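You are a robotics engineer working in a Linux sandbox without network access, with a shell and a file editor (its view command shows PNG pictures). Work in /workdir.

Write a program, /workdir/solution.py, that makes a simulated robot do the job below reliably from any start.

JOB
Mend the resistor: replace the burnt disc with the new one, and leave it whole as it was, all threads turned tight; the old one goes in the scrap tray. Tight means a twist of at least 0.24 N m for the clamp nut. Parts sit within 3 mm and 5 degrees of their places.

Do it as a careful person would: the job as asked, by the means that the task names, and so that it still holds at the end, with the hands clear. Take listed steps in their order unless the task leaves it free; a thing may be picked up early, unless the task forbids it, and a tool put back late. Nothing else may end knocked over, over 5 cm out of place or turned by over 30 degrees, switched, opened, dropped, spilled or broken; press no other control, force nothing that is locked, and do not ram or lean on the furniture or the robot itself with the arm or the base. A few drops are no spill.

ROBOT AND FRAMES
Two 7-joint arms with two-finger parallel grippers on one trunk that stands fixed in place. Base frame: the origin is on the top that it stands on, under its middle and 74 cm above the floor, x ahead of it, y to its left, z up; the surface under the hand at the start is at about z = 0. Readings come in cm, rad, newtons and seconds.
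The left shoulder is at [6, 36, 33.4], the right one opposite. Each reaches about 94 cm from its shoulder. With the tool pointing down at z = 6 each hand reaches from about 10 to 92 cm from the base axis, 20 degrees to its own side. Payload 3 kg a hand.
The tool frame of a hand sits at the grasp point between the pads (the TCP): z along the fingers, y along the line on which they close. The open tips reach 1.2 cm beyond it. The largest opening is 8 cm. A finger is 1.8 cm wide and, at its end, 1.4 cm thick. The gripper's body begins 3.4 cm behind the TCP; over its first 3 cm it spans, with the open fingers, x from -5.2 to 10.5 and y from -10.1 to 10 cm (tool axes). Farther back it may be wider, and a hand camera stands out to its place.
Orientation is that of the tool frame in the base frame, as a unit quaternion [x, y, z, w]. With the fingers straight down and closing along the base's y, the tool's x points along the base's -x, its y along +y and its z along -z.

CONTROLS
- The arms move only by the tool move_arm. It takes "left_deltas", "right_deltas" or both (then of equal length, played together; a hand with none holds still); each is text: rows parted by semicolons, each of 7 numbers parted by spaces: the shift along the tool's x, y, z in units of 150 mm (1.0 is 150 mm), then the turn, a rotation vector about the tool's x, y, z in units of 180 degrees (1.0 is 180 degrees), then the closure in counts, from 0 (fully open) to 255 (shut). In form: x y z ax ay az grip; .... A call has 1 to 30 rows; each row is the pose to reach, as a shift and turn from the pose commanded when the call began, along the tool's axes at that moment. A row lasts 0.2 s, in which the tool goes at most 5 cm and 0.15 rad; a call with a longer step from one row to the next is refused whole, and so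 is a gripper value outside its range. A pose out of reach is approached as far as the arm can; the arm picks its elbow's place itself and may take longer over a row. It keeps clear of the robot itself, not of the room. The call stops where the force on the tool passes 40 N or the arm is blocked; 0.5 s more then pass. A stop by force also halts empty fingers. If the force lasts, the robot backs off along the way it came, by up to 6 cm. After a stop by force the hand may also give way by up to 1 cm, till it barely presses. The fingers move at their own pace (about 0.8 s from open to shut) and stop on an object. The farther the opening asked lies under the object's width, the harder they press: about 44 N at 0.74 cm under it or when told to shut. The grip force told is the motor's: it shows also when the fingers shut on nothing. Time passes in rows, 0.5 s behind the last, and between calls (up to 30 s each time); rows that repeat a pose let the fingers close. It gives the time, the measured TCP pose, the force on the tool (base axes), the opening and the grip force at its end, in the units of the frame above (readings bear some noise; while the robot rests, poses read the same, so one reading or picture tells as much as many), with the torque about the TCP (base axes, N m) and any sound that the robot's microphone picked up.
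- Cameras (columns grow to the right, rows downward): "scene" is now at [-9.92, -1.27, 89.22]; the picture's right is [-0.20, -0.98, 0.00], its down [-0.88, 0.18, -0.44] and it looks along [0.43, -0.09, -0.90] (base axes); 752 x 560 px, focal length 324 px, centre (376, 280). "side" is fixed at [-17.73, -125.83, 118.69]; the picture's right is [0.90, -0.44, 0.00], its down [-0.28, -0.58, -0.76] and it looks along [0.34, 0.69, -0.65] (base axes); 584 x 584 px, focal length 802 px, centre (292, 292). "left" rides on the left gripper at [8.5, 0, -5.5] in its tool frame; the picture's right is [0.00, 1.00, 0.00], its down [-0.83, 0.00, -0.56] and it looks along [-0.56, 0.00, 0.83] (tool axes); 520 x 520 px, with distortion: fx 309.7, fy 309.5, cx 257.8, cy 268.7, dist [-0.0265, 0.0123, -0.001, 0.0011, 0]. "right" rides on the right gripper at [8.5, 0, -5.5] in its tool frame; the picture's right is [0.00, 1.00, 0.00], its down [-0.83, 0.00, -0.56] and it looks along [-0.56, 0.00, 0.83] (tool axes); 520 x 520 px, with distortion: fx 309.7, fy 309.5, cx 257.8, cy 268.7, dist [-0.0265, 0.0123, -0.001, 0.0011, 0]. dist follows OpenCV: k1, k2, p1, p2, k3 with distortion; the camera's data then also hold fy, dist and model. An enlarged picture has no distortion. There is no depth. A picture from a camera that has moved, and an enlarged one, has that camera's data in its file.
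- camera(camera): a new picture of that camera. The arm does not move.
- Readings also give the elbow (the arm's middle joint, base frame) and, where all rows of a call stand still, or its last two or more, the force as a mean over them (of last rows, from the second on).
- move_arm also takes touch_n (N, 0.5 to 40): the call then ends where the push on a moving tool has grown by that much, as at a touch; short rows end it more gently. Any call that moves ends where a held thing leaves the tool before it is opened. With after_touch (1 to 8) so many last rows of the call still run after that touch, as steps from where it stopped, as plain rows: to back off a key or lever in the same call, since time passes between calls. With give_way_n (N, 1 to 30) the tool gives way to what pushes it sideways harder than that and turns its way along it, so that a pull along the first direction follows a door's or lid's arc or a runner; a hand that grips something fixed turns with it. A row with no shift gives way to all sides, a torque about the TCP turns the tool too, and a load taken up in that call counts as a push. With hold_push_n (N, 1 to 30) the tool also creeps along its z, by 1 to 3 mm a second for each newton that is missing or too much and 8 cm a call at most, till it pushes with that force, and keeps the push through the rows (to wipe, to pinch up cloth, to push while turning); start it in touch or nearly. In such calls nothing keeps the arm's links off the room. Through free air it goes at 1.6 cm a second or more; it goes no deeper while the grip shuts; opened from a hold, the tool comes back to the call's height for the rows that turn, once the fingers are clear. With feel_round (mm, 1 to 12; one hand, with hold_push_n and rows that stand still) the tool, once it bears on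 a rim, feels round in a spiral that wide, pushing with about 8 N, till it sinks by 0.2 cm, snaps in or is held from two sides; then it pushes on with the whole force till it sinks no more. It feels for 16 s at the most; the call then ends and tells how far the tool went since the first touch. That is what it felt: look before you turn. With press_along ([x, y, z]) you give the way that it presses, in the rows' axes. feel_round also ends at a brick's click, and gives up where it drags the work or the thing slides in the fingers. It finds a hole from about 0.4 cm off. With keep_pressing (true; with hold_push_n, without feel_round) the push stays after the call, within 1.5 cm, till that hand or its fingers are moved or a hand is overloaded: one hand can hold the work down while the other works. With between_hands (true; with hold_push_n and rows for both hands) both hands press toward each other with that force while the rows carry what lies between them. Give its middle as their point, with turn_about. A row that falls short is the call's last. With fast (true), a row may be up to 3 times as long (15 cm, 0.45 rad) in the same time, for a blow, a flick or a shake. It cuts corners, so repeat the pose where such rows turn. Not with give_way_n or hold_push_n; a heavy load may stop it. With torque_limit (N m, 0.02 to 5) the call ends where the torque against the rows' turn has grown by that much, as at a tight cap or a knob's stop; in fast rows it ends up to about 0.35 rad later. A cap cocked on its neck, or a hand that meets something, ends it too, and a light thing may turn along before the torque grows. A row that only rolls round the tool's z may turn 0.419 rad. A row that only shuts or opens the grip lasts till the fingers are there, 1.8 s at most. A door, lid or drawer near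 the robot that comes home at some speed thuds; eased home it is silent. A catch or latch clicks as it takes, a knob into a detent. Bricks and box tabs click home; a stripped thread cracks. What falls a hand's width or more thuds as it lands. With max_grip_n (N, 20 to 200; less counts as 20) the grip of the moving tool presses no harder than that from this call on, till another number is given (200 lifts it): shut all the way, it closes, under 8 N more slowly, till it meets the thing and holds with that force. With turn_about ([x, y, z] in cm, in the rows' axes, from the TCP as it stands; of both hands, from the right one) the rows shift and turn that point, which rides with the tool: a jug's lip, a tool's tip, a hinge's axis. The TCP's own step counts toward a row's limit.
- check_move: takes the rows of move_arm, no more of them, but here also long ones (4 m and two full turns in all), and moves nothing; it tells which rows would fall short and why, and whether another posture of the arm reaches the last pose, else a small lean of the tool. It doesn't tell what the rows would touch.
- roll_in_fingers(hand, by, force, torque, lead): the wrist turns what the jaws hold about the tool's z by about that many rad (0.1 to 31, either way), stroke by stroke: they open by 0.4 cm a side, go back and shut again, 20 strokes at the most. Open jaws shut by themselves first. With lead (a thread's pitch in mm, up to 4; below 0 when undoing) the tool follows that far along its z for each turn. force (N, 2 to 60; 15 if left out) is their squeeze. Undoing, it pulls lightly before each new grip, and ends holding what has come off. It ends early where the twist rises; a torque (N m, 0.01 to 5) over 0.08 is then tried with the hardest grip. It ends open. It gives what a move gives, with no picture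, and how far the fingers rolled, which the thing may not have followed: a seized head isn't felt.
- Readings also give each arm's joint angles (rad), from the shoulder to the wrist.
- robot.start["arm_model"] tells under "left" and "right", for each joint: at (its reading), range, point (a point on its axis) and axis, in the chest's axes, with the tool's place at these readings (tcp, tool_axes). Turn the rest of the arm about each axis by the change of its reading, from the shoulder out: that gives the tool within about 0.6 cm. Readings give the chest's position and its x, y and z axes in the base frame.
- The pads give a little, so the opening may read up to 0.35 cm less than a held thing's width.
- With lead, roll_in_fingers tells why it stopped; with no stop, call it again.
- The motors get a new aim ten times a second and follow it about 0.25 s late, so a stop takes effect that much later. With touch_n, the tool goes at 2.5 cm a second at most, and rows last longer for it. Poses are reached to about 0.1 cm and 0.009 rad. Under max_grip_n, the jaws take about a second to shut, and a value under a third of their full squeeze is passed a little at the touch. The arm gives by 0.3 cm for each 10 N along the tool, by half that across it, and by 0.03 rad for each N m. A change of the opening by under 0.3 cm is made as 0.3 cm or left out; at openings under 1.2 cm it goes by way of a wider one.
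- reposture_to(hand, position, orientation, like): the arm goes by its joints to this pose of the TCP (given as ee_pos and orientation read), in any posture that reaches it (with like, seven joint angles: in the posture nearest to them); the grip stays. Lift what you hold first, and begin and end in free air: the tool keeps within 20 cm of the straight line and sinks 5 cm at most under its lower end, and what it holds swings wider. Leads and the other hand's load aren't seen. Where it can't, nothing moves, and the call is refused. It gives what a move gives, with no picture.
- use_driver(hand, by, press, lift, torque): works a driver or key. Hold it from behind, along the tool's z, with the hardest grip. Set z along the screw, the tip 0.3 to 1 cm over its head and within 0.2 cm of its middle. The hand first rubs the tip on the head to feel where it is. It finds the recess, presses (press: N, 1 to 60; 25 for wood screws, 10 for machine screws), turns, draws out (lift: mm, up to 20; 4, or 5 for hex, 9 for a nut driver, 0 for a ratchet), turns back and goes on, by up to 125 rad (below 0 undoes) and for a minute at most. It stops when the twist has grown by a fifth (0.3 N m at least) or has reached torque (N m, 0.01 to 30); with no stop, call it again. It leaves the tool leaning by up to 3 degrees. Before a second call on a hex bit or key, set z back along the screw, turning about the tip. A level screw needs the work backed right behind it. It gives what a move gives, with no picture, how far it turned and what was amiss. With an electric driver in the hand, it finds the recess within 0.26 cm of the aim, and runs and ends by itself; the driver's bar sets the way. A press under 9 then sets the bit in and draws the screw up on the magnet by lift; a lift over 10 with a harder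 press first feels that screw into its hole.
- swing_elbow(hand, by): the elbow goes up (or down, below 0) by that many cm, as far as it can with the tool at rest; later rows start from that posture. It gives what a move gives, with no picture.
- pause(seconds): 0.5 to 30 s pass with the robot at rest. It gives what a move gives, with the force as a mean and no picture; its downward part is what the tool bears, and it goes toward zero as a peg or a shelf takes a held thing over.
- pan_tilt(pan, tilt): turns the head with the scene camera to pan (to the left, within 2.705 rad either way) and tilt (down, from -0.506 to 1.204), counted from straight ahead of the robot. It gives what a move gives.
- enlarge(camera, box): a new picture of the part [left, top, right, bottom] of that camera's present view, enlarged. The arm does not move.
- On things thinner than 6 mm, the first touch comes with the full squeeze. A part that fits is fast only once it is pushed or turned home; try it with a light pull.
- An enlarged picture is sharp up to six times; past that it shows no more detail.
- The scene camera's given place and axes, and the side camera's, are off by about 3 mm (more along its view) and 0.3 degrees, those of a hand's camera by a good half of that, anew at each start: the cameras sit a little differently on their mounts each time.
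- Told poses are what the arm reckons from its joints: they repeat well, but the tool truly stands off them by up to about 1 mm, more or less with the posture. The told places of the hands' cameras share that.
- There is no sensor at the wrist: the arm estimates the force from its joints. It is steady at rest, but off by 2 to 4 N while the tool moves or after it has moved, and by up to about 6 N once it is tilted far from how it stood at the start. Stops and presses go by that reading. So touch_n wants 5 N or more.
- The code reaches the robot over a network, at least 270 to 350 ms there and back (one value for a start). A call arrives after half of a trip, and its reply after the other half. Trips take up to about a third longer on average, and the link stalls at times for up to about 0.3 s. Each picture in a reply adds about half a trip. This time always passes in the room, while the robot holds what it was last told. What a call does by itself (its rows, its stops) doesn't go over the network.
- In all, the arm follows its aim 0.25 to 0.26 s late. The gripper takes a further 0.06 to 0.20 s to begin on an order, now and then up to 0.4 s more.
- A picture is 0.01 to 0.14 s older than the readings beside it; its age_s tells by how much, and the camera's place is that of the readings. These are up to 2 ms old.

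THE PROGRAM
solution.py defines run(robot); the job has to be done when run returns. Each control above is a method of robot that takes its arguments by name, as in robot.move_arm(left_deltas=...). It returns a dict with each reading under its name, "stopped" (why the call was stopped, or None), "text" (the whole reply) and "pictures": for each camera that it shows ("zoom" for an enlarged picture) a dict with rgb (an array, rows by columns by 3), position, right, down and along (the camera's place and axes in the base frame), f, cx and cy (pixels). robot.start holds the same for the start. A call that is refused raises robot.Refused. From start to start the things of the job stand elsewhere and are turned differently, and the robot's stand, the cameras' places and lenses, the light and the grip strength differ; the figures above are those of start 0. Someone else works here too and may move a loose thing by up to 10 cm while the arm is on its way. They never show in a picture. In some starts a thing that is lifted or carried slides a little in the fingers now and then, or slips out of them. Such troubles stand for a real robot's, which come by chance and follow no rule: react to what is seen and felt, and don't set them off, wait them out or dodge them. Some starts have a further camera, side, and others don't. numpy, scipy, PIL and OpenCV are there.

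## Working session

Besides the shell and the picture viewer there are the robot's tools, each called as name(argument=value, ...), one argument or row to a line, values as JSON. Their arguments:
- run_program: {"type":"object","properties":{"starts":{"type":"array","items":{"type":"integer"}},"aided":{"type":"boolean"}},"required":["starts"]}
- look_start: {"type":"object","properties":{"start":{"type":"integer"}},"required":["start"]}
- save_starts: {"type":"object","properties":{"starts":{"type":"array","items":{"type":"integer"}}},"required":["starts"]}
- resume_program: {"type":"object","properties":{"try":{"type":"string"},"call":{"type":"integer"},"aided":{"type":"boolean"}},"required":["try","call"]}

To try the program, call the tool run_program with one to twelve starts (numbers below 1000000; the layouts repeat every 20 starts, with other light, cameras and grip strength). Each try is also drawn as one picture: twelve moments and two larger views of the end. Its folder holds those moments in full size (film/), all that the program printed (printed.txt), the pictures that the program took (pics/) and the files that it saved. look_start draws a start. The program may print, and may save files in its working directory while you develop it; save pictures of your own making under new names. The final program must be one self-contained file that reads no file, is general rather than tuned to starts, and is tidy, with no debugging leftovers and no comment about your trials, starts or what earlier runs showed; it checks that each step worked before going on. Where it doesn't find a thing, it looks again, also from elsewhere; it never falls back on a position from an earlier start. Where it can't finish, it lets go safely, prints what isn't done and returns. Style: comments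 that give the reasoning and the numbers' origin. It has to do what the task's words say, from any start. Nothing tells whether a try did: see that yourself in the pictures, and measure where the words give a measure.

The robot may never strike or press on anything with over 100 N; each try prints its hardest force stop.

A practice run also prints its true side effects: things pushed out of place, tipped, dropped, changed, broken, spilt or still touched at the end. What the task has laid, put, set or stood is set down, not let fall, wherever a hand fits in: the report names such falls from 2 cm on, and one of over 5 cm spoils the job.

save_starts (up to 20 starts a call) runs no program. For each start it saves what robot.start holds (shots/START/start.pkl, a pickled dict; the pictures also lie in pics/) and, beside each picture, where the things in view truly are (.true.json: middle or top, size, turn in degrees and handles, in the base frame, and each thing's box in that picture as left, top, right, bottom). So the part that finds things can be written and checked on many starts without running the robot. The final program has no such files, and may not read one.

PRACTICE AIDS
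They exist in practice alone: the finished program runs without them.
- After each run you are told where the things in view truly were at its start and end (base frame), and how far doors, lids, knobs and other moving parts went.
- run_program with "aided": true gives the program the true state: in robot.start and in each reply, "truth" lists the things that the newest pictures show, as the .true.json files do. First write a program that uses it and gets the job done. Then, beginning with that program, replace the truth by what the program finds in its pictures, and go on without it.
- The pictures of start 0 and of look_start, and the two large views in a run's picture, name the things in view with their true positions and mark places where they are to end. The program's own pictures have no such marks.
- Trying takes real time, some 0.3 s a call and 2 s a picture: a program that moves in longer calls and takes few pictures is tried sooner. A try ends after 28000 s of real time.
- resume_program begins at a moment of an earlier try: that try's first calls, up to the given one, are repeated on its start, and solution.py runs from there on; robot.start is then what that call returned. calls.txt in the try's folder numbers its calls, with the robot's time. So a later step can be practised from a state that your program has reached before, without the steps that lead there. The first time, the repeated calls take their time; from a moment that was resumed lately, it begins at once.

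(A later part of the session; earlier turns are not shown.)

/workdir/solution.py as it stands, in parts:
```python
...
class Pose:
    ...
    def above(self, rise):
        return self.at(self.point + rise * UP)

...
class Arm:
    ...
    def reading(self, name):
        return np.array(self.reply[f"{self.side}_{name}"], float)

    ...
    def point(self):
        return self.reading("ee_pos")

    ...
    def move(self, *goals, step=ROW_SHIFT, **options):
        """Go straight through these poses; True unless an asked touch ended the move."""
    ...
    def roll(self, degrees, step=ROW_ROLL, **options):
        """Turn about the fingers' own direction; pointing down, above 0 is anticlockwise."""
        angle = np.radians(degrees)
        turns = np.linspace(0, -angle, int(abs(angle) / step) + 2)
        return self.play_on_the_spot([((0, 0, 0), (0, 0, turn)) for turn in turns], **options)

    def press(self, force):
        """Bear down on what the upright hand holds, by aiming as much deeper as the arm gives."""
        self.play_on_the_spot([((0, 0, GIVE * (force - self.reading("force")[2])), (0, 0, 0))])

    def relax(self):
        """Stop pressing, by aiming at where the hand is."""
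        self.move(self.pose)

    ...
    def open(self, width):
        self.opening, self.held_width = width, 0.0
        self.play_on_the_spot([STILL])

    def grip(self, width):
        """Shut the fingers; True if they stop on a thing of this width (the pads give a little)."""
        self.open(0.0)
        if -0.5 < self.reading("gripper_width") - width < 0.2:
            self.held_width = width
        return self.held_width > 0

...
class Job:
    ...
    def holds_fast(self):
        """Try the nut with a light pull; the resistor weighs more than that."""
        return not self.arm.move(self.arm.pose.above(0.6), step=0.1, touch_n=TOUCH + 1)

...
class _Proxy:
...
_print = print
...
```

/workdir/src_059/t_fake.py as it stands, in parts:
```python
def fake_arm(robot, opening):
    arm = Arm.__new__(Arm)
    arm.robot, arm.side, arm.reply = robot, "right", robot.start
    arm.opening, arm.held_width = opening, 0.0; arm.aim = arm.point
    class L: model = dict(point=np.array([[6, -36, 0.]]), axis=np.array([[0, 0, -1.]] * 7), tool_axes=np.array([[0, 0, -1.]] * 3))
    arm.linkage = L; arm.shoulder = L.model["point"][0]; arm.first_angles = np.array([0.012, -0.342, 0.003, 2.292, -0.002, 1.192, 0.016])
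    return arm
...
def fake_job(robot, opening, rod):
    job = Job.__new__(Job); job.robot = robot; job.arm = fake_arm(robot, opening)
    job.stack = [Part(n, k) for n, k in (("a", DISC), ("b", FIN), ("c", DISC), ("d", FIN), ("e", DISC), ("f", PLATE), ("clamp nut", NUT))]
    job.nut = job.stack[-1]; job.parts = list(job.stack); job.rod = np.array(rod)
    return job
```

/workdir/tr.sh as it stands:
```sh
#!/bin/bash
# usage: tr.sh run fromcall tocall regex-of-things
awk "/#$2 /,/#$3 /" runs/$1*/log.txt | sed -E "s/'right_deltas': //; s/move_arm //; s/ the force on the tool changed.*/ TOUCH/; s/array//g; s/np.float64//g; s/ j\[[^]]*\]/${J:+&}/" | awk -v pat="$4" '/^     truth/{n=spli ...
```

```bash
cd /workdir && W=230 ./tr.sh 059_start3 73 96 "clamp nut|resistor foot" ; grep -n "#73 " runs/059_start3/log.txt
```

```text
  #73 139.4 {'1 rows', 'touch_n': 8.0} p[30.9, -5.59, 19.27] F[-0.6, 1.2, -2.2] Tz -0.09 w3.16  
        T; clamp nut [31.0, -5.5, 17.3] 53.0 t0; resistor foot [31.0, -5.5, 8.5] -90.0 t0
park(clamp nut)
free_spot(clamp nut, 0.0)
  #74 check_move {'21 rows'} every row is in reach
   free_spot -> Pose(point=([30.95, 24.46,  1.65]), yaw=(229.67773807987902), lean=0.0)
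  #75 141.8 {'13 rows'} p[30.84, -2.91, 22.52] F[-0.3, -1.8, 1.1] Tz -0.02 w0.0 stopped in row 2 (right hand): the held thing left the tool; the commanded pose is now the measured one 
PRINT Setback: the part slipped out of the fingers.
free_the_hand()
  #76 143.4 {'1 rows'} p[30.86, -2.88, 22.51] F[-0.2, -2.1, 1.1] Tz 0.02 w6.87  
survey()
go_home()
  #77 check_move {'11 rows'} every row is in reach
  #78 149.1 {'23 rows'} p[34.33, -38.06, 37.33] F[-0.8, 1.1, 1.4] Tz 0.17 w6.87  
        T; clamp nut [31.0, -5.5, 17.3] 53.0 t0
  #79 152.3 {'12 rows'} p[36.08, -53.93, 44.03] F[-0.9, -1.4, 0.2] Tz -0.05 w6.87  
  #80 154.3 reposture_to {'hand': 'right', 'position': [36.0, -54.0, 44.0], 'like': [-0.066, -0.337, 0.026, 2.409, 0.007, 1.073, -0.045], 'orientation': [0.0, 1.0, 0.0, 6.123233995736766e-17]} p[36.04, -54.01, 43.94] F[-2.7, -1.0,
  #81 enlarge {'camera': 'scene', 'box': [109, 116, 571, 460]} 
    Solid(centre=([30.5, -5.7,  0. ]), yaw=(1.0), size=(10.0, 13.0, 1.0), radius=0.0, hollow=False) Solid(centre=([ 32.6, -34.8,   0. ]), yaw=(-1.0), size=(12.0, 13.0, 3.0), radius=0.0, hollow=True) Solid(centre=([21.8, 13.2,  0. 
#81 t=154
bring(clamp nut, mat)
search(clamp nut)
fell_on_rod(clamp nut)
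pose_at_rod(clamp nut, 15.6)
   pose_at_rod -> Pose(point=([30.95, -5.54, 17.25]), yaw=(232.67773807987902), lean=0.0)
  #82 161.5 {'23 rows'} p[32.48, -20.67, 29.26] F[-1.3, -0.9, -0.2] Tz -0.08 w6.87  
        T; clamp nut [31.0, -5.5, 17.3] 53.0 t0; resistor foot [31.0, -5.5, 8.5] -90.0 t0
  #83 164.7 {'12 rows'} p[30.96, -5.49, 22.59] F[0.6, -0.6, 1.4] Tz 0.15 w6.87  
shows_on_rod(Kind(radius=1.66, height=1.9, drums=((1.0, 0.0, 0.5), (1.66, 0.5, 1.9)), rings=((0.41, 0.0), (1.66, 0.5), (1.66, 1.9), (0.41, 1.9)), colour='dark', hold=1.65), 16.35)
  #84 enlarge {'camera': 'right', 'box': [152, 175, 365, 388]} 
     fits [0. 0. 1.] [([30.962, -5.527, 16.355], (0.97)), ([30.962, -5.527, 16.355], (0.97))]
   shows_on_rod -> True
   fell_on_rod -> True
   -> rod [30.84 -2.91  0.  ] [0. 0. 1.]
lift_off(clamp nut)
undo()
pose_at_rod(clamp nut, 16.35)
   pose_at_rod -> Pose(point=([30.95, -5.54, 18.  ]), yaw=(232.67773807987902), lean=0.0)
  #85 170.7 {'23 rows'} p[31.0, -5.52, 22.53] F[-0.1, -0.8, 0.4] Tz 0.06 w4.67  
  #86 175.5 {'20 rows'} p[30.89, -5.56, 22.52] F[0.1, -0.8, 1.1] Tz 0.01 w4.67  
measure_rod()
  #87 enlarge {'camera': 'right', 'box': [146, 181, 372, 407]} 
     fits  [([30.956, -5.538, -0.004], (0.91)), ([30.956, -5.538, -0.004], (0.91))]
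     refine [30.876, -5.42, -0.0] [0.0, 0.0, 1.0] 0.5
   rod [30.956, -5.538, 0.0]
close_on(clamp nut, Pose(point=([30.96, -5.54, 18.  ]), yaw=(-55.322261920120965), lean=0.0))
  #88 177.2 {'1 rows'} p[30.99, -5.56, 22.51] F[0.0, -0.6, 1.1] Tz -0.02 w4.67  
  #89 179.8 {'2 rows', 'touch_n': 6.0} p[30.92, -5.51, 18.03] F[-0.7, 0.3, 0.3] Tz 0.13 w4.67  
  #90 181.5 {'1 rows'} p[30.95, -5.5, 18.02] F[-0.8, 1.0, 0.1] Tz 0.04 w3.2  
  #91 182.5 {'1 rows'} p[30.95, -5.5, 18.02] F[-3.3, -1.6, 8.2] Tz 0.05 w3.2  
  #92 186.2 {'14 rows'} p[30.88, -5.58, 17.66] F[-1.4, -5.0, 1.6] Tz -0.21 w3.2  
        T; clamp nut [30.6, -5.9, 17.3] 158.0 t0; resistor foot [30.6, -5.9, 8.5] 13.0 t0
  #93 187.2 {'1 rows'} p[30.88, -5.59, 17.66] F[0.0, -0.7, -0.4] Tz -0.1 w3.2  
holds_fast()
  #94 189.4 {'7 rows', 'touch_n': 7.0} p[30.92, -5.59, 18.24] F[-0.6, 0.6, -0.6] Tz -0.01 w3.2  
        T; clamp nut [30.7, -5.9, 17.9] 158.0 t0; resistor foot [30.6, -5.9, 8.5] 13.0 t0
   holds_fast -> False
  #95 190.6 {'1 rows', 'touch_n': 8.0} p[30.9, -5.61, 19.28] F[-1.2, 1.0, -0.7] Tz 0.06 w3.2  
        T; clamp nut [30.6, -5.9, 18.9] 158.0 t0; resistor foot [30.6, -5.9, 8.5] 13.0 t0
park(clamp nut)
free_spot(clamp nut, 0.0)
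  #96 check_move {'21 rows'} every row is in reach
194:  #73 139.4 move_arm {'right_deltas': '1 rows', 'touch_n': 8.0} p[30.9, -5.59, 19.27] F[-0.6, 1.2, -2.2] Tz -0.09 w3.16 j[ 0.6  -0.23  0.3   2.73  0.12  0.63 -3.26]  
```

```bash
cd /workdir && cat src/t_pop.py src/t_press.py | head -50; grep -n "" runs/059_start3/calls.txt | sed -n 80,95p | cut -c1-150; grep -l "fell_on_rod -> True" runs/*/log.txt; grep -A3 -B12 "fell_on_rod -> True" runs/*/log.txt | grep "fell_on_rod(" 
```

```text
def run(robot):
    robot = _Proxy(robot)
    arm = fake_arm(robot, 6.84)
    rng = np.random.default_rng(1)
    def state():
        T = arm.reply.get("truth") or []
        fins = sorted([t for t in T if t["name"] == "cooling fin" and t["centre"][2] > 5], key=lambda t: t["centre"][2])
        foot = [t for t in T if t["name"] == "blue disc" and abs(t["centre"][2] - 6.1) < .5][0]
        return np.array([fins[1]["centre"][2], fins[1]["yaw"], fins[0]["yaw"], foot["yaw"]]), np.array(foot["centre"])
    p0 = arm.pose
    def play(**o):
        arm.reply = arm.robot.move_arm(**arm.deltas([STILL]), **o)
    for variant in ("deeper", "plain", "max30"):
        out = []
        for k in range(30):
            c = state()[1]
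            goal = Pose(flat(c) + UP * (12.45 - (0.4 if variant == "deeper" else 0)) + np.r_[rng.normal(0, 0.07, 2), 0], p0.yaw + rng.uniform(-20, 20), 37)
            arm.move(goal)
            a = state()[0]
            if variant == "two-stage":
                arm.opening = 5.6; play()
            arm.opening = 0
            play(**({"max_grip_n": 30} if variant == "max30" else {}))
            b = state()[0]
            out.append("%s%s w%.2f" % ((b - a).round(1).tolist(), "STOP" if arm.reply["stopped"] else "", arm.reading("gripper_width")) if abs(b - a)[0] > 0.15 or abs(b-a)[2] > 1.5 else ".")
            arm.opening = 6.84; play()
        _print(variant, " | ".join(out))
def run(robot):
    robot = _Proxy(robot)
    job = fake_job(robot, 4.22, [26.0, 4.43, 0])
    job.nut.raised = PITCH * 110 / 360
    try: job.tighten()
    except AttributeError as e: print("done", e)
80:80 154.3 s reposture_to
81:81 154.6 s enlarge
82:82 161.5 s move_arm
83:83 164.7 s move_arm
84:84 165.0 s enlarge
85:85 170.7 s move_arm
86:86 175.5 s move_arm
87:87 175.8 s enlarge
88:88 177.2 s move_arm
89:89 179.8 s move_arm
90:90 181.5 s move_arm
91:91 182.5 s move_arm
92:92 186.2 s move_arm
93:93 187.2 s move_arm
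94:94 189.4 s move_arm
95:95 190.6 s move_arm
runs/018_start5/log.txt
runs/037_start50/log.txt
runs/038_start48/log.txt
runs/059_start3/log.txt
runs/018_start5/log.txt-fell_on_rod(upper fin)
runs/037_start50/log.txt-fell_on_rod(top disc)
runs/038_start48/log.txt-fell_on_rod(burnt disc)
runs/059_start3/log.txt-fell_on_rod(clamp nut)
```

```bash
cd /workdir && cat src/t_fake.py build.sh && cat > src/t_lock.py <<'EOF'

def run(robot):
    robot = _Proxy(robot)
    arm = fake_arm(robot, 0.0)
    def state(tag):
        T = arm.reply.get("truth") or []
        _print(tag, [(t["centre"], t["yaw"], t["tilt"]) for t in T if t["name"] == "clamp nut" or (t["name"] == "blue disc" and t["centre"][2] < 7)],
               "p", arm.point, "F", arm.reading("force"), "T", arm.reading("ft_torque"), "w", arm.reading("gripper_width"), arm.reply["stopped"] or "", [l for l in arm.reply["text"].split("\n") if "sound" in l or "hear" in l])
    state("begin")
    arm.press(10); state("press")
    for k in range(6):
        arm.roll(8.0, step=0.1); state("undo 8")
    arm.relax(); state("relax")
    for k in range(3):
        arm.roll(8.0, step=0.1); state("undo 8 unpressed")
    arm.press(10); state("press")
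    for k in range(8):
        arm.roll(-12.0, step=0.1); state("in 12")
    for k in range(3):
        arm.roll(40.0, step=0.1); state("undo 40")
EOF
./build.sh dev && cat src/t_fake.py src/t_lock.py >> solution.py
```

```text
def fake_arm(robot, opening):
    arm = Arm.__new__(Arm)
    arm.robot, arm.side, arm.reply = robot, "right", robot.start
    arm.opening, arm.held_width = opening, 0.0; arm.aim = arm.point
    class L: model = dict(point=np.array([[6, -36, 0.]]), axis=np.array([[0, 0, -1.]] * 7), tool_axes=np.array([[0, 0, -1.]] * 3))
    arm.linkage = L; arm.shoulder = L.model["point"][0]; arm.first_angles = np.array([0.012, -0.342, 0.003, 2.292, -0.002, 1.192, 0.016])
    return arm
def yaws(arm):
    T = arm.reply.get("truth") or []
    return [[t["yaw"] for t in T if t["name"] == n and abs(t["centre"][2] - z) < 0.5][:1] for n, z in (("clamp nut", 16.5), ("blue disc", 6.1))]
def fake_job(robot, opening, rod):
    job = Job.__new__(Job); job.robot = robot; job.arm = fake_arm(robot, opening)
    job.stack = [Part(n, k) for n, k in (("a", DISC), ("b", FIN), ("c", DISC), ("d", FIN), ("e", DISC), ("f", PLATE), ("clamp nut", NUT))]
    job.nut = job.stack[-1]; job.parts = list(job.stack); job.rod = np.array(rod)
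    return job
#!/bin/bash
cd /workdir
cat src/a_head.py src/b_vision.py src/c_plan.py src/d_arm.py src/e_job.py > solution.py
[ "$1" = dev ] && cat src/z_dev.py >> solution.py
python3 -c "import ast;ast.parse(open('/workdir/solution.py').read())" && wc -l solution.py
1511 solution.py
```

resume_program(
  try="059_start3",
  call=90,
  aided=true,
)

```text
start 3: the program ran to its end; ended at 218 s after 23 calls; force stops 0; side effects: pulse nut is still touched; picture: runs/060_start3/film.png
truly, at the start (base frame, cm): blue disc middle [31.0, -5.5, 6.1], turned -90.0 degrees; cooling fin middle [31.0, -5.5, 7.9], turned -90.0 degrees; new disc middle [22.0, 13.3, 1.5], turned -30.0 degrees; cooling fin middle [31.0, -5.5, 11.5], turned -90.0 degrees; blue disc middle [31.0, -5.5, 13.3], turned -90.0 degrees; brass pressure plate middle [31.0, -5.5, 15.0], turned -90.0 degrees; clamp nut middle [31.0, -5.5, 16.5], turned -90.0 degrees; burnt disc middle [31.0, -5.5, 9.7], turned -90.0 degrees; pulse scrap top [33.0, -34.5, 0.4], turned -90.0 degrees; leaflet middle [56.2, -4.7, 13.3], turned -94.0 degrees; scrap tray middle [33.0, -34.5, 1.5], turned -90.0 degrees; resistor foot middle [31.0, -5.5, 8.5], turned -90.0 degrees
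truly, at the end (base frame, cm): blue disc middle [31.1, -5.6, 6.1], turned -58.0 degrees; cooling fin middle [31.1, -5.6, 7.9], turned -58.0 degrees; new disc middle [22.0, 13.3, 1.5], turned -30.0 degrees; cooling fin middle [31.1, -5.6, 11.5], turned -58.0 degrees; blue disc middle [31.1, -5.5, 13.3], turned -58.0 degrees; brass pressure plate middle [31.0, -5.5, 15.0], turned -58.0 degrees; clamp nut middle [31.1, -5.5, 17.3], turned 112.0 degrees; burnt disc middle [31.1, -5.6, 9.7], turned -58.0 degrees; pulse scrap top [33.0, -34.5, 0.4], turned -90.0 degrees; resistor foot middle [31.0, -5.5, 8.5], turned -58.0 degrees; leaflet middle [56.2, -4.7, 13.3], turned -94.0 degrees; spares dish middle [22.0, 13.3, 0.8], turned -120.0 degrees; scrap tray middle [33.0, -34.5, 1.5], turned -90.0 degrees
8] F [-1.2 -1.6  4. ] T [-0.06  0.24 -0.13] w 3.28  []
undo 8 [([31.1, -5.6, 6.1], -81.0, 0), ([31.1, -5.5, 17.3], 64.0, 0)] p [30.97 -5.6  17.83] F [ 0.  -0.1  3. ] T [-0.18  0.27 -0.44] w 3.2  []
relax [([31.1, -5.6, 6.1], -80.0, 0), ([31.1, -5.5, 17.3], 64.0, 0)] p [30.99 -5.6  17.83] F [ 0.3 -0.3  0.2] T [ 0.15  0.18 -0.52] w 3.2  []
undo 8 unpressed [([31.1, -5.6, 6.1], -74.0, 0), ([31.1, -5.6, 17.3], 71.0, 0)] p [30.95 -5.62 17.82] F [-0.2  1.   0.2] T [-0.04  0.3  -0.48] w 3.2  []
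undo 8 unpressed [([31.1, -5.6, 6.1], -66.0, 0), ([31.0, -5.6, 17.3], 79.0, 0)] p [30.95 -5.66 17.84] F [-1.   0.3 -0.3] T [-0.13  0.17 -0.37] w 3.2  []
undo 8 unpressed [([31.1, -5.6, 6.1], -58.0, 0), ([31.0, -5.5, 17.3], 87.0, 0)] p [30.95 -5.61 17.84] F [-0.3  0.6  0.4] T [-0.04  0.19 -0.31] w 3.2  []
press [([31.1, -5.6, 6.1], -58.0, 0), ([31.0, -5.5, 17.3], 87.0, 0)] p [30.95 -5.61 17.84] F [-2.4 -1.9  8.3] T [-0.06  0.23 -0.26] w 3.2  []
in 12 [([31.1, -5.6, 6.1], -58.0, 0), ([31.0, -5.5, 17.3], 75.0, 0)] p [30.95 -5.58 17.82] F [-1.2 -2.9  7.7] T [-0.02  0.4   0.15] w 3.2  []
in 12 [([31.1, -5.6, 6.1], -58.0, 0), ([31.0, -5.5, 17.3], 63.0, 0)] p [30.95 -5.56 17.82] F [-3.2 -3.2  8.6] T [0.08 0.11 0.04] w 3.2  []
in 12 [([31.1, -5.6, 6.1], -58.0, 0), ([31.0, -5.5, 17.3], 51.0, 0)] p [30.95 -5.55 17.81] F [-1.6 -0.3  7.7] T [ 0.09  0.27 -0.02] w 3.2  []
in 12 [([31.1, -5.6, 6.1], -58.0, 0), ([31.0, -5.5, 17.3], 39.0, 0)] p [30.96 -5.54 17.81] F [-1.  -0.1  5.6] T [ 0.06  0.29 -0.05] w 3.2  []
in 12 [([31.1, -5.6, 6.1], -58.0, 0), ([31.0, -5.5, 17.3], 27.0, 0)] p [30.98 -5.53 17.8 ] F [-2.   0.7  9.1] T [0.06 0.02 0.01] w 3.2  []
in 12 [([31.1, -5.6, 6.1], -58.0, 0), ([31.0, -5.5, 17.3], 16.0, 0)] p [30.99 -5.53 17.79] F [-3.8 -0.8  7.1] T [ 0.52 -0.31  0.13] w 3.2  []
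in 12 [([31.1, -5.6, 6.1], -58.0, 0), ([31.0, -5.5, 17.3], 4.0, 0)] p [31.01 -5.52 17.79] F [-3.4  0.7  6.7] T [ 0.22 -0.38  0.07] w 3.2  []
in 12 [([31.1, -5.6, 6.1], -58.0, 0), ([31.0, -5.5, 17.3], -8.0, 0)] p [31.02 -5.51 17.79] F [-4.   1.8  6.6] T [ 0.15 -0.32  0.12] w 3.2  []
undo 40 [([31.1, -5.6, 6.1], -58.0, 0), ([31.0, -5.5, 17.3], 32.0, 0)] p [30.98 -5.54 17.8 ] F [-3.3 -0.3  8.1] T [ 0.09  0.15 -0.04] w 3.2  []
undo 40 [([31.1, -5.6, 6.1], -58.0, 0), ([31.0, -5.5, 17.3], 72.0, 0)] p [30.97 -5.58 17.81] F [-2.4 -2.4  7. ] T [0.16 0.27 0.02] w 3.2  []
undo 40 [([31.1, -5.6, 6.1], -58.0, 0), ([31.1, -5.5, 17.3], 112.0, 0)] p [30.98 -5.59 17.82] F [-1.9 -3.3  9.5] T [ 0.17  0.36 -0.01] w 3.2  []
```

```bash
cd /workdir && cat > src/t_lock.py <<'EOF'

def run(robot):
    robot = _Proxy(robot)
    job = fake_job(robot, 0.0, [30.96, -5.54, 0]); arm = job.arm
    def state(tag):
        T = arm.reply.get("truth") or []
        _print(tag, [(t["centre"], t["yaw"], t["tilt"]) for t in T if t["name"] == "clamp nut" or (t["name"] == "blue disc" and t["centre"][2] < 7)],
               "z", arm.point[2], "Fz", arm.reading("force")[2], "Tz", arm.reading("ft_torque")[2], (arm.reply["stopped"] or "")[:20])
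    state("begin")
    p0 = arm.pose
    _print(job.holds_fast()); state("pull")
    for k in range(3):
        arm.move(p0.above(0.3)); arm.open(4.2); arm.move(p0); state("dropped 3 mm"); arm.grip(3.32)
        _print(job.holds_fast()); state("pull")
    arm.move(p0, touch_n=6); arm.open(4.2); arm.move(p0); state("set down"); arm.grip(3.32)
    arm.press(10); arm.roll(12.0, step=0.1); arm.relax(); state("undo 12")
    _print(job.holds_fast()); state("pull")
EOF
./build.sh dev && cat src/t_fake.py src/t_lock.py >> solution.py
```

```text
1511 solution.py
```

resume_program(
  try="059_start3",
  call=90,
  aided=true,
)

```text
start 3: the program ran to its end; ended at 215 s after 24 calls; force stops 0; side effects: pulse nut is still touched; picture: runs/061_start3/film.png
truly, at the start (base frame, cm): blue disc middle [31.0, -5.5, 6.1], turned -90.0 degrees; cooling fin middle [31.0, -5.5, 7.9], turned -90.0 degrees; new disc middle [22.0, 13.3, 1.5], turned -30.0 degrees; cooling fin middle [31.0, -5.5, 11.5], turned -90.0 degrees; blue disc middle [31.0, -5.5, 13.3], turned -90.0 degrees; brass pressure plate middle [31.0, -5.5, 15.0], turned -90.0 degrees; clamp nut middle [31.0, -5.5, 16.5], turned -90.0 degrees; burnt disc middle [31.0, -5.5, 9.7], turned -90.0 degrees; pulse scrap top [33.0, -34.5, 0.4], turned -90.0 degrees; leaflet middle [56.2, -4.7, 13.3], turned -94.0 degrees; scrap tray middle [33.0, -34.5, 1.5], turned -90.0 degrees; resistor foot middle [31.0, -5.5, 8.5], turned -90.0 degrees
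truly, at the end (base frame, cm): blue disc middle [31.1, -5.6, 6.1], turned -86.0 degrees; cooling fin middle [31.1, -5.6, 7.9], turned -86.0 degrees; new disc middle [22.0, 13.3, 1.5], turned -30.0 degrees; cooling fin middle [31.1, -5.6, 11.5], turned -86.0 degrees; blue disc middle [31.1, -5.6, 13.3], turned -86.0 degrees; brass pressure plate middle [31.1, -5.6, 15.0], turned -86.0 degrees; clamp nut middle [31.1, -5.6, 17.9], turned 60.0 degrees; burnt disc middle [31.1, -5.6, 9.7], turned -86.0 degrees; pulse scrap top [33.0, -34.5, 0.4], turned -90.0 degrees; resistor foot middle [31.1, -5.6, 8.5], turned -86.0 degrees; leaflet middle [56.2, -4.7, 13.3], turned -94.0 degrees; spares dish middle [22.0, 13.3, 0.8], turned -120.0 degrees; scrap tray middle [33.0, -34.5, 1.5], turned -90.0 degrees
begin [([31.0, -5.5, 6.1], -90.0, 0), ([31.0, -5.5, 17.3], 53.0, 0)] z 18.0 Fz 0.1 Tz 0.04 
True
pull [([31.0, -5.5, 6.1], -90.0, 0), ([31.0, -5.5, 17.3], 53.0, 0)] z 18.0 Fz -0.4 Tz -0.01 stopped in row 3 (ri
dropped 3 mm [([31.0, -5.5, 6.1], -90.0, 0), ([31.0, -5.5, 17.3], 53.0, 0)] z 18.05 Fz -0.6 Tz 0.17 
False
pull [([31.0, -5.5, 6.1], -90.0, 0), ([30.9, -5.5, 17.9], 52.0, 0)] z 18.7 Fz -0.4 Tz -0.03 
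dropped 3 mm [([31.0, -5.5, 6.1], -90.0, 0), ([31.0, -5.5, 17.3], 52.0, 0)] z 18.03 Fz 0.6 Tz -0.16 
True
pull [([31.0, -5.5, 6.1], -90.0, 0), ([31.0, -5.5, 17.3], 52.0, 0)] z 18.04 Fz 0.5 Tz -0.16 stopped in row 4 (ri
dropped 3 mm [([31.0, -5.5, 6.1], -90.0, 0), ([31.0, -5.5, 17.3], 52.0, 0)] z 17.92 Fz 0.7 Tz 0.03 
False
pull [([31.0, -5.5, 6.1], -90.0, 0), ([31.0, -5.5, 17.9], 52.0, 0)] z 18.51 Fz 0.1 Tz 0.0 
set down [([31.0, -5.6, 6.1], -90.0, 0), ([31.0, -5.5, 17.3], 54.0, 0)] z 17.93 Fz 0.7 Tz 0.05 
undo 12 [([31.0, -5.6, 6.1], -86.0, 0), ([31.0, -5.6, 17.3], 59.0, 0)] z 17.92 Fz -0.7 Tz -0.55 
False
pull [([31.1, -5.6, 6.1], -86.0, 0), ([31.1, -5.6, 17.9], 60.0, 1)] z 18.54 Fz -1.3 Tz -0.02
```

```bash
cd /workdir && grep -v "truth\|check_move\|fits\|refine" runs/059_start7/log.txt | awk '/^park/{p=1} p' | sed -E 's/\{.right_deltas.: //' | cut -c1-210 | head -150
```

```text
park(clamp nut)
free_spot(clamp nut, 0.0)
   free_spot -> Pose(point=array([32.05, 29.47,  1.65]), yaw=np.float64(239.52053590563762), lean=0.0)
  #75 148.4 move_arm '13 rows'} p[31.17, 27.67, 8.5] F[0.8, 0.4, 2.8] Tz 0.03 w3.19 j[ 0.87  0.78  0.37  1.64 -0.37  0.8  -2.77]  
  #76 enlarge {'camera': 'right', 'box': [169, 136, 338, 305]} 
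set_down(clamp nut, Pose(point=array([32.05, 29.47,  1.65]), yaw=np.float64(239.52053590563762), lean=0.0))
  #77 150.4 move_arm '2 rows'} p[32.13, 29.47, 5.16] F[1.7, -0.6, 2.3] Tz 0.04 w3.19 j[ 0.9   0.9   0.36  1.51 -0.39  0.81 -2.77]  
  #78 152.3 move_arm '1 rows', 'touch_n': 6.0} p[32.03, 29.54, 2.44] F[1.2, -2.0, 2.2] Tz -0.08 w3.19 j[ 0.91  0.95  0.35  1.49 -0.41  0.78 -2.77]  
  #79 154.7 move_arm '8 rows', 'touch_n': 6.0} p[32.0, 29.54, 1.62] F[0.8, 0.0, 2.8] Tz -0.17 w3.19 j[ 0.91  0.97  0.34  1.49 -0.42  0.76 -2.76] stopped in row 8 (right hand): the force on the tool changed by a
  #80 156.0 move_arm '1 rows'} p[32.0, 29.53, 1.61] F[0.8, -0.2, 2.5] Tz -0.17 w4.68 j[ 0.91  0.97  0.34  1.49 -0.42  0.76 -2.76]  
  #81 157.4 move_arm '2 rows'} p[32.05, 29.39, 8.69] F[-0.2, 0.3, 0.7] Tz -0.15 w4.68 j[ 0.87  0.83  0.39  1.54 -0.39  0.84 -2.77]  
locate(clamp nut)
  #82 enlarge {'camera': 'right', 'box': [174, 180, 339, 344]} 
   -> mat [32.03 29.57  0.  ] [0. 0. 1.]
pick_up(clamp nut, 0.0)
  #98 169.1 move_arm '16 rows'} p[32.03, 29.59, 8.64] F[0.7, -0.3, 2.4] Tz -0.17 w4.68 j[ 0.87  0.84  0.4   1.53 -0.39  0.85 -2.77]  
locate(clamp nut)
  #99 enlarge {'camera': 'right', 'box': [176, 182, 341, 346]} 
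   -> mat [32.04 29.55  0.  ] [0. 0. 1.]
close_on(clamp nut, Pose(point=array([32.04, 29.55,  1.65]), yaw=np.float64(239.52053590563762), lean=0.0))
  #100 172.0 move_arm '1 rows'} p[32.02, 29.56, 8.63] F[0.8, -0.2, 2.1] Tz -0.17 w4.68 j[ 0.87  0.84  0.4   1.53 -0.39  0.85 -2.77]  
  #101 175.7 move_arm '2 rows', 'touch_n': 6.0} p[32.04, 29.51, 1.64] F[1.2, 0.5, 1.8] Tz 0.11 w4.68 j[ 0.89  0.97  0.36  1.48 -0.44  0.76 -2.75]  
  #102 177.7 move_arm '1 rows'} p[32.03, 29.5, 1.63] F[1.9, -0.5, 2.0] Tz 0.05 w3.17 j[ 0.89  0.98  0.36  1.48 -0.44  0.78 -2.75]  
park(clamp nut, 45.0)
free_spot(clamp nut, 45.0)
   free_spot -> Pose(point=array([44.05, 26.47,  1.65]), yaw=np.float64(164.52053590563762), lean=0.0)
  #146 207.6 move_arm '23 rows'} p[42.2, 26.98, 15.66] F[3.0, -0.1, 2.5] Tz -0.09 w3.17 j[ 0.89  0.75  0.21  1.43 -0.16  0.98 -1.74]  
  #147 208.8 move_arm '2 rows'} p[42.07, 26.97, 8.61] F[1.0, 0.1, 1.0] Tz 0.04 w3.17 j[ 0.9   0.87  0.2   1.42 -0.19  0.88 -1.72]  
  #148 enlarge {'camera': 'right', 'box': [172, 134, 341, 303]} 
set_down(clamp nut, Pose(point=array([44.05, 26.47,  1.65]), yaw=np.float64(164.52053590563762), lean=0.0))
  #149 210.8 move_arm '2 rows'} p[43.99, 26.41, 5.15] F[1.9, 0.0, 0.9] Tz -0.27 w3.17 j[ 0.88  0.94  0.19  1.37 -0.2   0.84 -1.74]  
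  #150 212.8 move_arm '1 rows', 'touch_n': 6.0} p[44.16, 26.51, 2.46] F[1.3, -0.3, 0.0] Tz 0.09 w3.17 j[ 0.89  1.    0.18  1.34 -0.22  0.81 -1.74]  
  #151 215.3 move_arm '9 rows', 'touch_n': 6.0} p[44.13, 26.48, 1.62] F[1.4, -0.1, 0.8] Tz -0.05 w3.17 j[ 0.9   1.02  0.16  1.33 -0.19  0.81 -1.75] stopped in row 8 (right hand): the force on the tool changed b
  #152 216.6 move_arm '1 rows'} p[44.11, 26.47, 1.62] F[1.0, -0.9, 1.2] Tz -0.11 w4.68 j[ 0.9   1.02  0.16  1.33 -0.19  0.81 -1.75]  
  #153 217.9 move_arm '2 rows'} p[43.99, 26.47, 8.64] F[0.5, 0.0, 1.1] Tz 0.03 w4.68 j[ 0.88  0.88  0.19  1.38 -0.19  0.9  -1.75]  
locate(clamp nut)
  #154 enlarge {'camera': 'right', 'box': [174, 180, 339, 345]} 
   -> mat [44.16 26.43  0.  ] [0. 0. 1.]
  #156 224.5 move_arm '16 rows'} p[44.17, 26.5, 8.7] F[2.7, 1.3, 1.9] Tz -0.24 w4.68 j[ 1.24  0.9  -0.1   1.44 -0.93  0.95 -1.06]  
locate(clamp nut)
  #157 enlarge {'camera': 'right', 'box': [184, 294, 336, 446]} 
   -> mat [44.18 26.43  0.  ] [0. 0. 1.]
close_on(clamp nut, Pose(point=array([44.18, 26.43,  1.65]), yaw=np.float64(164.52053590563762), lean=45.0))
  #158 227.3 move_arm '1 rows'} p[44.17, 26.45, 8.66] F[2.2, 0.9, 2.1] Tz -0.11 w4.68 j[ 1.23  0.89 -0.09  1.44 -0.92  0.94 -1.08]  
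  #159 231.0 move_arm '2 rows', 'touch_n': 6.0} p[44.17, 26.35, 1.69] F[1.3, 0.0, 1.4] Tz -0.18 w4.68 j[ 1.23  1.04 -0.1   1.36 -0.95  0.9  -1.01]  
  #160 232.5 move_arm '1 rows'} p[44.18, 26.35, 1.67] F[1.4, 0.3, 1.6] Tz -0.19 w3.24 j[ 1.23  1.04 -0.1   1.36 -0.95  0.89 -1.01]  
  #168 242.7 move_arm '23 rows'} p[32.66, -39.1, 22.43] F[-0.2, 0.2, 1.9] Tz -0.17 w3.24 j[ 0.47 -0.96 -0.74  3.02 -0.69  1.05 -1.44]  
  #169 244.0 move_arm '4 rows'} p[32.85, -39.18, 16.62] F[1.3, 0.1, 2.1] Tz -0.17 w3.24 j[ 0.68 -0.92 -1.1   3.03 -1.03  0.98 -1.26]  
PRINT Setback: the arm fell short of a pose.
free_the_hand()
survey()
go_home()
  #171 249.2 move_arm '20 rows'} p[36.04, -53.87, 44.03] F[1.7, 1.2, 1.5] Tz -0.16 w3.24 j[ 0.12 -1.18 -0.6   2.71 -0.48  1.01 -0.15]  
  #172 250.8 reposture_to {'hand': 'right', 'position': [36.0, -54.0, 44.0], 'like': [0.073, -0.501, 0.093, 2.342, 0.045, 1.299, 0.143], 'orientation': [0.0, 0.9659258262890682, 0.0, 0.2588190451025207]} p[35.9
  #173 enlarge {'camera': 'scene', 'box': [113, 75, 600, 437]} 
    Solid(centre=array([25.8, -0.3,  0. ]), yaw=np.float64(0.0), size=(10.0, 13.0, 1.0), radius=0.0, hollow=False) Solid(centre=array([ 27.7, -28.3,   0. ]), yaw=np.float64(-91.0), size=(12.0, 13.0, 3.0), radiu
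#173 t=251
bring(clamp nut, mat)
park(clamp nut)
free_spot(clamp nut, -30.0)
   free_spot -> Pose(point=array([32.05, 29.47,  1.65]), yaw=np.float64(-0.4794640943623918), lean=-30.0)
  #175 265.9 move_arm '23 rows'} p[34.36, 22.55, 24.28] F[0.8, -0.9, 1.5] Tz -0.01 w3.24 j[ 0.35  0.58  0.92  1.76 -0.57  1.06  1.48]  
  #176 267.9 move_arm '6 rows'} p[34.03, 29.53, 8.79] F[1.8, -1.0, 2.2] Tz 0.09 w3.24 j[ 0.62  0.98  0.72  1.47 -0.72  0.97  1.54]  
  #177 enlarge {'camera': 'right', 'box': [172, 136, 339, 302]} 
set_down(clamp nut, Pose(point=array([32.05, 29.47,  1.65]), yaw=np.float64(-0.4794640943623918), lean=-30.0))
  #178 270.5 move_arm '5 rows'} p[32.06, 29.42, 5.09] F[1.1, 1.1, 3.1] Tz -0.31 w3.24 j[ 0.92  0.9   0.44  1.57 -1.18  0.91  2.04]  
  #179 272.4 move_arm '1 rows', 'touch_n': 6.0} p[32.03, 29.46, 2.4] F[1.8, 0.4, 2.1] Tz -0.04 w3.24 j[ 0.94  0.95  0.41  1.54 -1.2   0.89  2.07]  
  #180 274.4 move_arm '8 rows', 'touch_n': 6.0} p[31.97, 29.51, 1.91] F[1.6, 0.5, 2.5] Tz -0.06 w3.24 j[ 0.94  0.96  0.41  1.53 -1.2   0.89  2.07] stopped in row 5 (right hand): the force on the tool changed by
  #181 275.6 move_arm '1 rows'} p[31.99, 29.5, 1.9] F[2.0, 0.5, 2.2] Tz -0.06 w4.73 j[ 0.94  0.96  0.41  1.53 -1.2   0.89  2.07]  
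  #182 277.5 move_arm '4 rows'} p[32.14, 29.42, 8.72] F[0.6, -0.5, 1.7] Tz -0.1 w4.73 j[ 0.63  0.96  0.72  1.51 -0.72  0.96  1.57]  
locate(clamp nut)
  #183 enlarge {'camera': 'right', 'box': [177, 179, 341, 344]} 
   -> mat [31.92 28.98  0.  ] [-1.    0.01  0.  ]
  #185 284.0 move_arm '16 rows'} p[31.95, 29.04, 8.56] F[-0.4, -1.4, 1.5] Tz 0.13 w4.73 j[ 0.62  0.95  0.73  1.53 -0.73  0.95  1.58]  
close_on(clamp nut, Pose(point=array([31.92, 28.98,  1.65]), yaw=np.float64(-0.4794640943623918), lean=0.0))
  #186 285.1 move_arm '1 rows'} p[31.87, 29.0, 8.55] F[1.4, -0.2, 2.2] Tz 0.13 w4.73 j[ 0.62  0.95  0.72  1.53 -0.73  0.95  1.59]  
  #187 288.7 move_arm '2 rows', 'touch_n': 6.0} p[31.97, 28.9, 1.66] F[0.6, -0.1, 1.9] Tz 0.21 w4.73 j[ 0.67  1.06  0.64  1.49 -0.78  0.85  1.6 ]  
  #188 290.2 move_arm '1 rows'} p[31.97, 28.91, 1.69] F[0.8, -0.1, 2.0] Tz 0.2 w3.26 j[ 0.67  1.06  0.64  1.49 -0.78  0.85  1.6 ]  
  #195 299.8 move_arm '23 rows'} p[32.81, -16.07, 21.38] F[0.2, -0.2, 2.2] Tz 0.0 w3.26 j[ 0.02 -0.59  0.71  2.86  0.52  0.81  0.8 ]  
  #196 301.6 move_arm '4 rows'} p[32.82, -16.11, 8.62] F[0.9, -0.1, 0.8] Tz 0.0 w3.26 j[-0.34 -0.    0.99  2.92  0.02  0.22  1.16]  
set_down(clamp nut, Pose(point=array([ 31.11, -15.12,   1.65]), yaw=np.float64(-30.479464094362392), lean=-30.0))
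  #197 304.1 move_arm '5 rows'} p[31.04, -15.18, 5.09] F[2.4, 0.1, 2.5] Tz 0.04 w3.26 j[-0.91 -0.59  2.04  2.95  0.01 -0.02  1.71]  
  #198 306.1 move_arm '1 rows', 'touch_n': 6.0} p[31.14, -15.13, 2.47] F[0.4, 0.0, 2.5] Tz -0.09 w3.26 j[-1.07 -0.65  2.21  2.91 -0.   -0.09  1.75]  
  #199 308.1 move_arm '9 rows', 'touch_n': 6.0} p[31.14, -15.14, 1.87] F[3.7, 0.0, 3.3] Tz -0.2 w3.26 j[-1.1  -0.67  2.24  2.9   0.   -0.12  1.76] stopped in row 6 (right hand): the force on the tool changed by
  #200 309.4 move_arm '1 rows'} p[31.14, -15.14, 1.86] F[3.6, 0.0, 2.6] Tz -0.2 w4.68 j[-1.1  -0.67  2.24  2.9   0.   -0.12  1.76]  
  #201 311.1 move_arm '4 rows'} p[31.1, -15.05, 8.66] F[-0.5, -1.0, 0.5] Tz -0.11 w4.68 j[-1.44  0.03  2.09  2.94 -0.15  0.22  1.34]  
locate(clamp nut)
  #202 enlarge {'camera': 'right', 'box': [175, 181, 339, 346]} 
   -> mat [ 30.17 -14.56   0.  ] [-0. -0. -1.]
PRINT tumbled [-0. -0. -1.] [([30.1, -14.5, 1.0], 180)]
  #204 318.2 move_arm '16 rows'} p[30.18, -14.6, 8.67] F[1.0, 0.2, 1.1] Tz 0.05 w4.68 j[-1.16  0.08  1.77  2.95 -0.35  0.23  0.98]  
close_on(clamp nut, Pose(point=array([ 30.17, -14.56,   1.65]), yaw=np.float64(-0.4794640943623918), lean=0.0))
  #205 319.3 move_arm '1 rows'} p[30.18, -14.47, 8.65] F[1.0, -0.1, 2.5] Tz 0.01 w4.68 j[-1.15  0.08  1.77  2.95 -0.35  0.22  0.97]  
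  #206 323.5 move_arm '2 rows', 'touch_n': 6.0} p[30.19, -14.63, 1.66] F[0.7, 0.3, 2.3] Tz -0.05 w4.68 j[-0.11  0.41  0.53  2.74 -1.36  0.21  1.75]  
  #207 324.9 move_arm '1 rows'} p[30.19, -14.63, 1.63] F[1.0, 0.5, 2.4] Tz -0.04 w3.29 j[-0.1   0.41  0.53  2.74 -1.36  0.21  1.75]  
  #209 333.3 move_arm '17 rows'} p[35.89, -38.91, 8.58] F[2.4, -0.6, 0.8] Tz 0.01 w3.29 j[ 1.07 -0.19 -1.4   2.98 -0.76  0.27 -0.1 ]  
set_down(clamp nut, Pose(point=array([ 34.25, -39.93,   1.65]), yaw=np.float64(29.520535905637608), lean=-30.0))
  #210 338.2 move_arm '5 rows'} p[34.3, -39.93, 5.16] F[1.0, 0.5, 2.9] Tz 0.12 w3.29 j[-0.81  0.12  0.63  2.88  2.32  0.36 -3.  ]  
  #211 340.2 move_arm '1 rows', 'touch_n': 6.0} p[34.27, -40.0, 2.47] F[0.7, 0.9, 2.5] Tz -0.01 w3.29 j[-0.77  0.27  0.52  2.82  2.43  0.37 -3.23]  
  #212 341.7 move_arm '9 rows', 'touch_n': 6.0} p[34.23, -39.99, 2.22] F[1.5, 0.2, 2.2] Tz 0.0 w3.29 j[-0.76  0.28  0.51  2.82  2.44  0.38 -3.25] stopped in row 3 (right hand): the force on the tool changed by 
  #213 343.0 move_arm '1 rows'} p[34.23, -40.0, 2.21] F[1.6, 0.2, 2.5] Tz 0.0 w4.68 j[-0.76  0.28  0.51  2.82  2.44  0.38 -3.25]  
  #214 344.7 move_arm '4 rows'} p[34.21, -39.86, 8.63] F[0.9, 0.4, 1.9] Tz -0.07 w4.68 j[-0.98  0.37  1.05  2.62  2.33 -0.45 -2.86]  
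locate(clamp nut)
  #215 enlarge {'camera': 'right', 'box': [175, 181, 339, 346]} 
   -> mat [ 34.65 -40.09   0.  ] [-0. -0. -1.]
PRINT tumbled [-0. -0. -1.] [([34.6, -40.1, 1.0], 180)]
PRINT BEGIN [([34.6, -40.1, 1.0], 180)]
#215 t=345
bring(clamp nut, rod)
search(clamp nut)
go_home()
  #217 350.9 move_arm '4 rows', 'touch_n': 6.0} p[34.27, -39.92, 15.44] F[0.8, 0.3, 1.6] Tz -0.04 w4.68 j[-1.31  0.16  1.26  2.54  2.86 -0.57 -3.47]  
  #218 352.8 move_arm '1 rows', 'touch_n': 6.0} p[36.39, -40.1, 15.57] F[1.4, 0.2, 2.4] Tz -0.03 w4.68 j[-1.14  0.17  1.1   2.49  2.84 -0.57 -3.45]  
  #219 353.9 move_arm '2 rows', 'touch_n': 6.0} p[36.38, -40.1, 15.56] F[1.4, 0.1, 2.4] Tz -0.04 w4.68 j[-1.14  0.17  1.1   2.49  2.84 -0.57 -3.45]  
  #220 355.2 move_arm '1 rows', 'touch_n': 6.0} p[37.45, -40.24, 15.64] F[1.1, -0.4, 0.9] Tz -0.07 w4.68 j[-1.06  0.18  1.01  2.46  2.86 -0.57 -3.48]  
  #221 356.3 move_arm '2 rows', 'touch_n': 6.0} p[37.43, -40.23, 15.87] F[1.3, -0.8, 1.6] Tz -0.03 w4.68 j[-1.09  0.17  1.03  2.46  2.88 -0.56 -3.5 ]  
  #222 357.6 move_arm '1 rows', 'touch_n': 6.0} p[38.44, -40.34, 15.98] F[0.5, -0.4, 2.0] Tz -0.03 w4.68 j[-1.07  0.19  1.02  2.43  2.86 -0.57 -3.48]  
  #223 358.6 move_arm '2 rows', 'touch_n': 6.0} p[38.46, -40.36, 16.08] F[1.0, 0.9, 1.7] Tz -0.05 w4.68 j[-1.08  0.19  1.03  2.43  2.86 -0.57 -3.48]  
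  #224 360.1 move_arm '1 rows', 'touch_n': 6.0} p[39.48, -40.48, 16.22] F[1.5, -0.9, 0.5] Tz -0.06 w4.68 j[-1.08  0.21  1.02  2.41  2.85 -0.57 -3.48]  
  #225 enlarge {'camera': 'scene', 'box': [405, 174, 563, 292]} 
   -> mat [ 34.19 -39.92  -0.5 ] [-0. -0. -1.]
pick_up(clamp nut, 0.0)
PRINT Setback: the hand cannot get at the clamp nut.
free_the_hand()
  #294 392.6 move_arm '1 rows'} p[39.48, -40.48, 16.22] F[1.6, -0.9, 0.4] Tz -0.07 w6.89 j[-1.08  0.21  1.02  2.41  2.85 -0.57 -3.48]  
survey()
go_home()
  #296 394.1 move_arm '2 rows', 'touch_n': 6.0} p[39.5, -40.48, 16.34] F[1.8, -1.0, 0.8] Tz -0.13 w6.89 j[-1.08  0.2   1.03  2.41  2.85 -0.57 -3.49]  
  #297 395.4 move_arm '1 rows', 'touch_n': 6.0} p[40.54, -40.57, 16.45] F[1.3, 0.2, 2.4] Tz -0.08 w6.89 j[-1.06  0.22  1.02  2.39  2.83 -0.57 -3.47]  
  #298 396.4 move_arm '2 rows', 'touch_n': 6.0} p[40.52, -40.6, 16.58] F[1.2, 0.4, 1.2] Tz -0.12 w6.89 j[-1.07  0.21  1.02  2.38  2.84 -0.57 -3.47]  
  #299 397.5 move_arm '1 rows', 'touch_n': 6.0} p[41.01, -40.66, 16.57] F[1.6, 1.1, 1.8] Tz -0.22 w6.89 j[-1.07  0.23  1.02  2.37  2.83 -0.57 -3.47]  
  #300 398.8 move_arm '2 rows', 'touch_n': 6.0} p[41.0, -40.63, 16.72] F[1.9, 0.5, 1.1] Tz -0.25 w6.89 j[-1.08  0.22  1.02  2.37  2.84 -0.57 -3.48]  
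  #301 399.9 move_arm '1 rows', 'touch_n': 6.0} p[41.45, -40.71, 16.74] F[1.4, 1.1, 0.7] Tz -0.22 w6.89 j[-1.08  0.23  1.02  2.36  2.84 -0.57 -3.48]  
  #302 400.9 move_arm '2 rows', 'touch_n': 6.0} p[41.46, -40.74, 16.82] F[2.1, 0.0, 0.7] Tz -0.26 w6.89 j[-1.09  0.23  1.03  2.36  2.85 -0.57 -3.49]  
  #303 402.0 move_arm '1 rows', 'touch_n': 6.0} p[41.99, -40.77, 16.8] F[0.0, -0.4, 1.0] Tz -0.19 w6.89 j[-1.07  0.25  1.02  2.35  2.82 -0.58 -3.47]  
  #304 enlarge {'camera': 'scene', 'box': [113, 75, 600, 437]} 
    Solid(centre=array([25.8, -0.3,  0. ]), yaw=np.float64(0.0), size=(10.0, 13.0, 1.0), radius=0.0, hollow=False) Solid(centre=array([ 27.5, -30.2,   0. ]), yaw=np.float64(-91.0), size=(12.0, 13.0, 3.0), radiu
#304 t=402
bring(clamp nut, rod)
search(clamp nut)
go_home()
  #306 405.3 move_arm '2 rows', 'touch_n': 6.0} p[41.97, -40.79, 16.88] F[1.5, 0.4, 1.4] Tz -0.23 w6.89 j[-1.08  0.24  1.03  2.35  2.84 -0.57 -3.48]  
  #307 406.4 move_arm '1 rows', 'touch_n': 6.0} p[42.56, -40.83, 16.97] F[0.5, -0.1, 1.5] Tz -0.32 w6.89 j[-1.09  0.26  1.03  2.33  2.83 -0.57 -3.49]  
  #308 407.5 move_arm '2 rows', 'touch_n': 6.0} p[42.56, -40.85, 17.06] F[0.2, 0.4, 1.8] Tz -0.34 w6.89 j[-1.09  0.25  1.03  2.33  2.84 -0.58 -3.49]  
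  #309 408.6 move_arm '1 rows', 'touch_n': 6.0} p[43.11, -40.93, 17.07] F[1.2, 0.0, 2.0] Tz -0.3 w6.89 j[-1.08  0.26  1.02  2.32  2.82 -0.57 -3.48]  
  #310 409.7 move_arm '2 rows', 'touch_n': 6.0} p[43.13, -40.93, 17.18] F[0.7, -0.3, 1.3] Tz -0.29 w6.89 j[-1.08  0.26  1.02  2.32  2.83 -0.58 -3.48]  
  #311 410.9 move_arm '1 rows', 'touch_n': 6.0} p[44.02, -41.01, 17.13] F[-0.5, 0.3, 0.9] Tz -0.21 w6.89 j[-1.03  0.27  0.96  2.29  2.85 -0.57 -3.51]  
  #312 412.0 move_arm '2 rows', 'touch_n': 6.0} p[44.03, -41.01, 17.21] F[-1.0, 0.7, 1.7] Tz -0.27 w6.89 j[-1.03  0.27  0.97  2.29  2.85 -0.57 -3.51]  
  #313 413.1 move_arm '1 rows', 'touch_n': 6.0} p[44.45, -41.06, 17.18] F[0.0, 1.2, 2.9] Tz -0.13 w6.89 j[-1.03  0.28  0.96  2.28  2.85 -0.57 -3.51]  
  #314 enlarge {'camera': 'scene', 'box': [425, 186, 586, 305]} 
```

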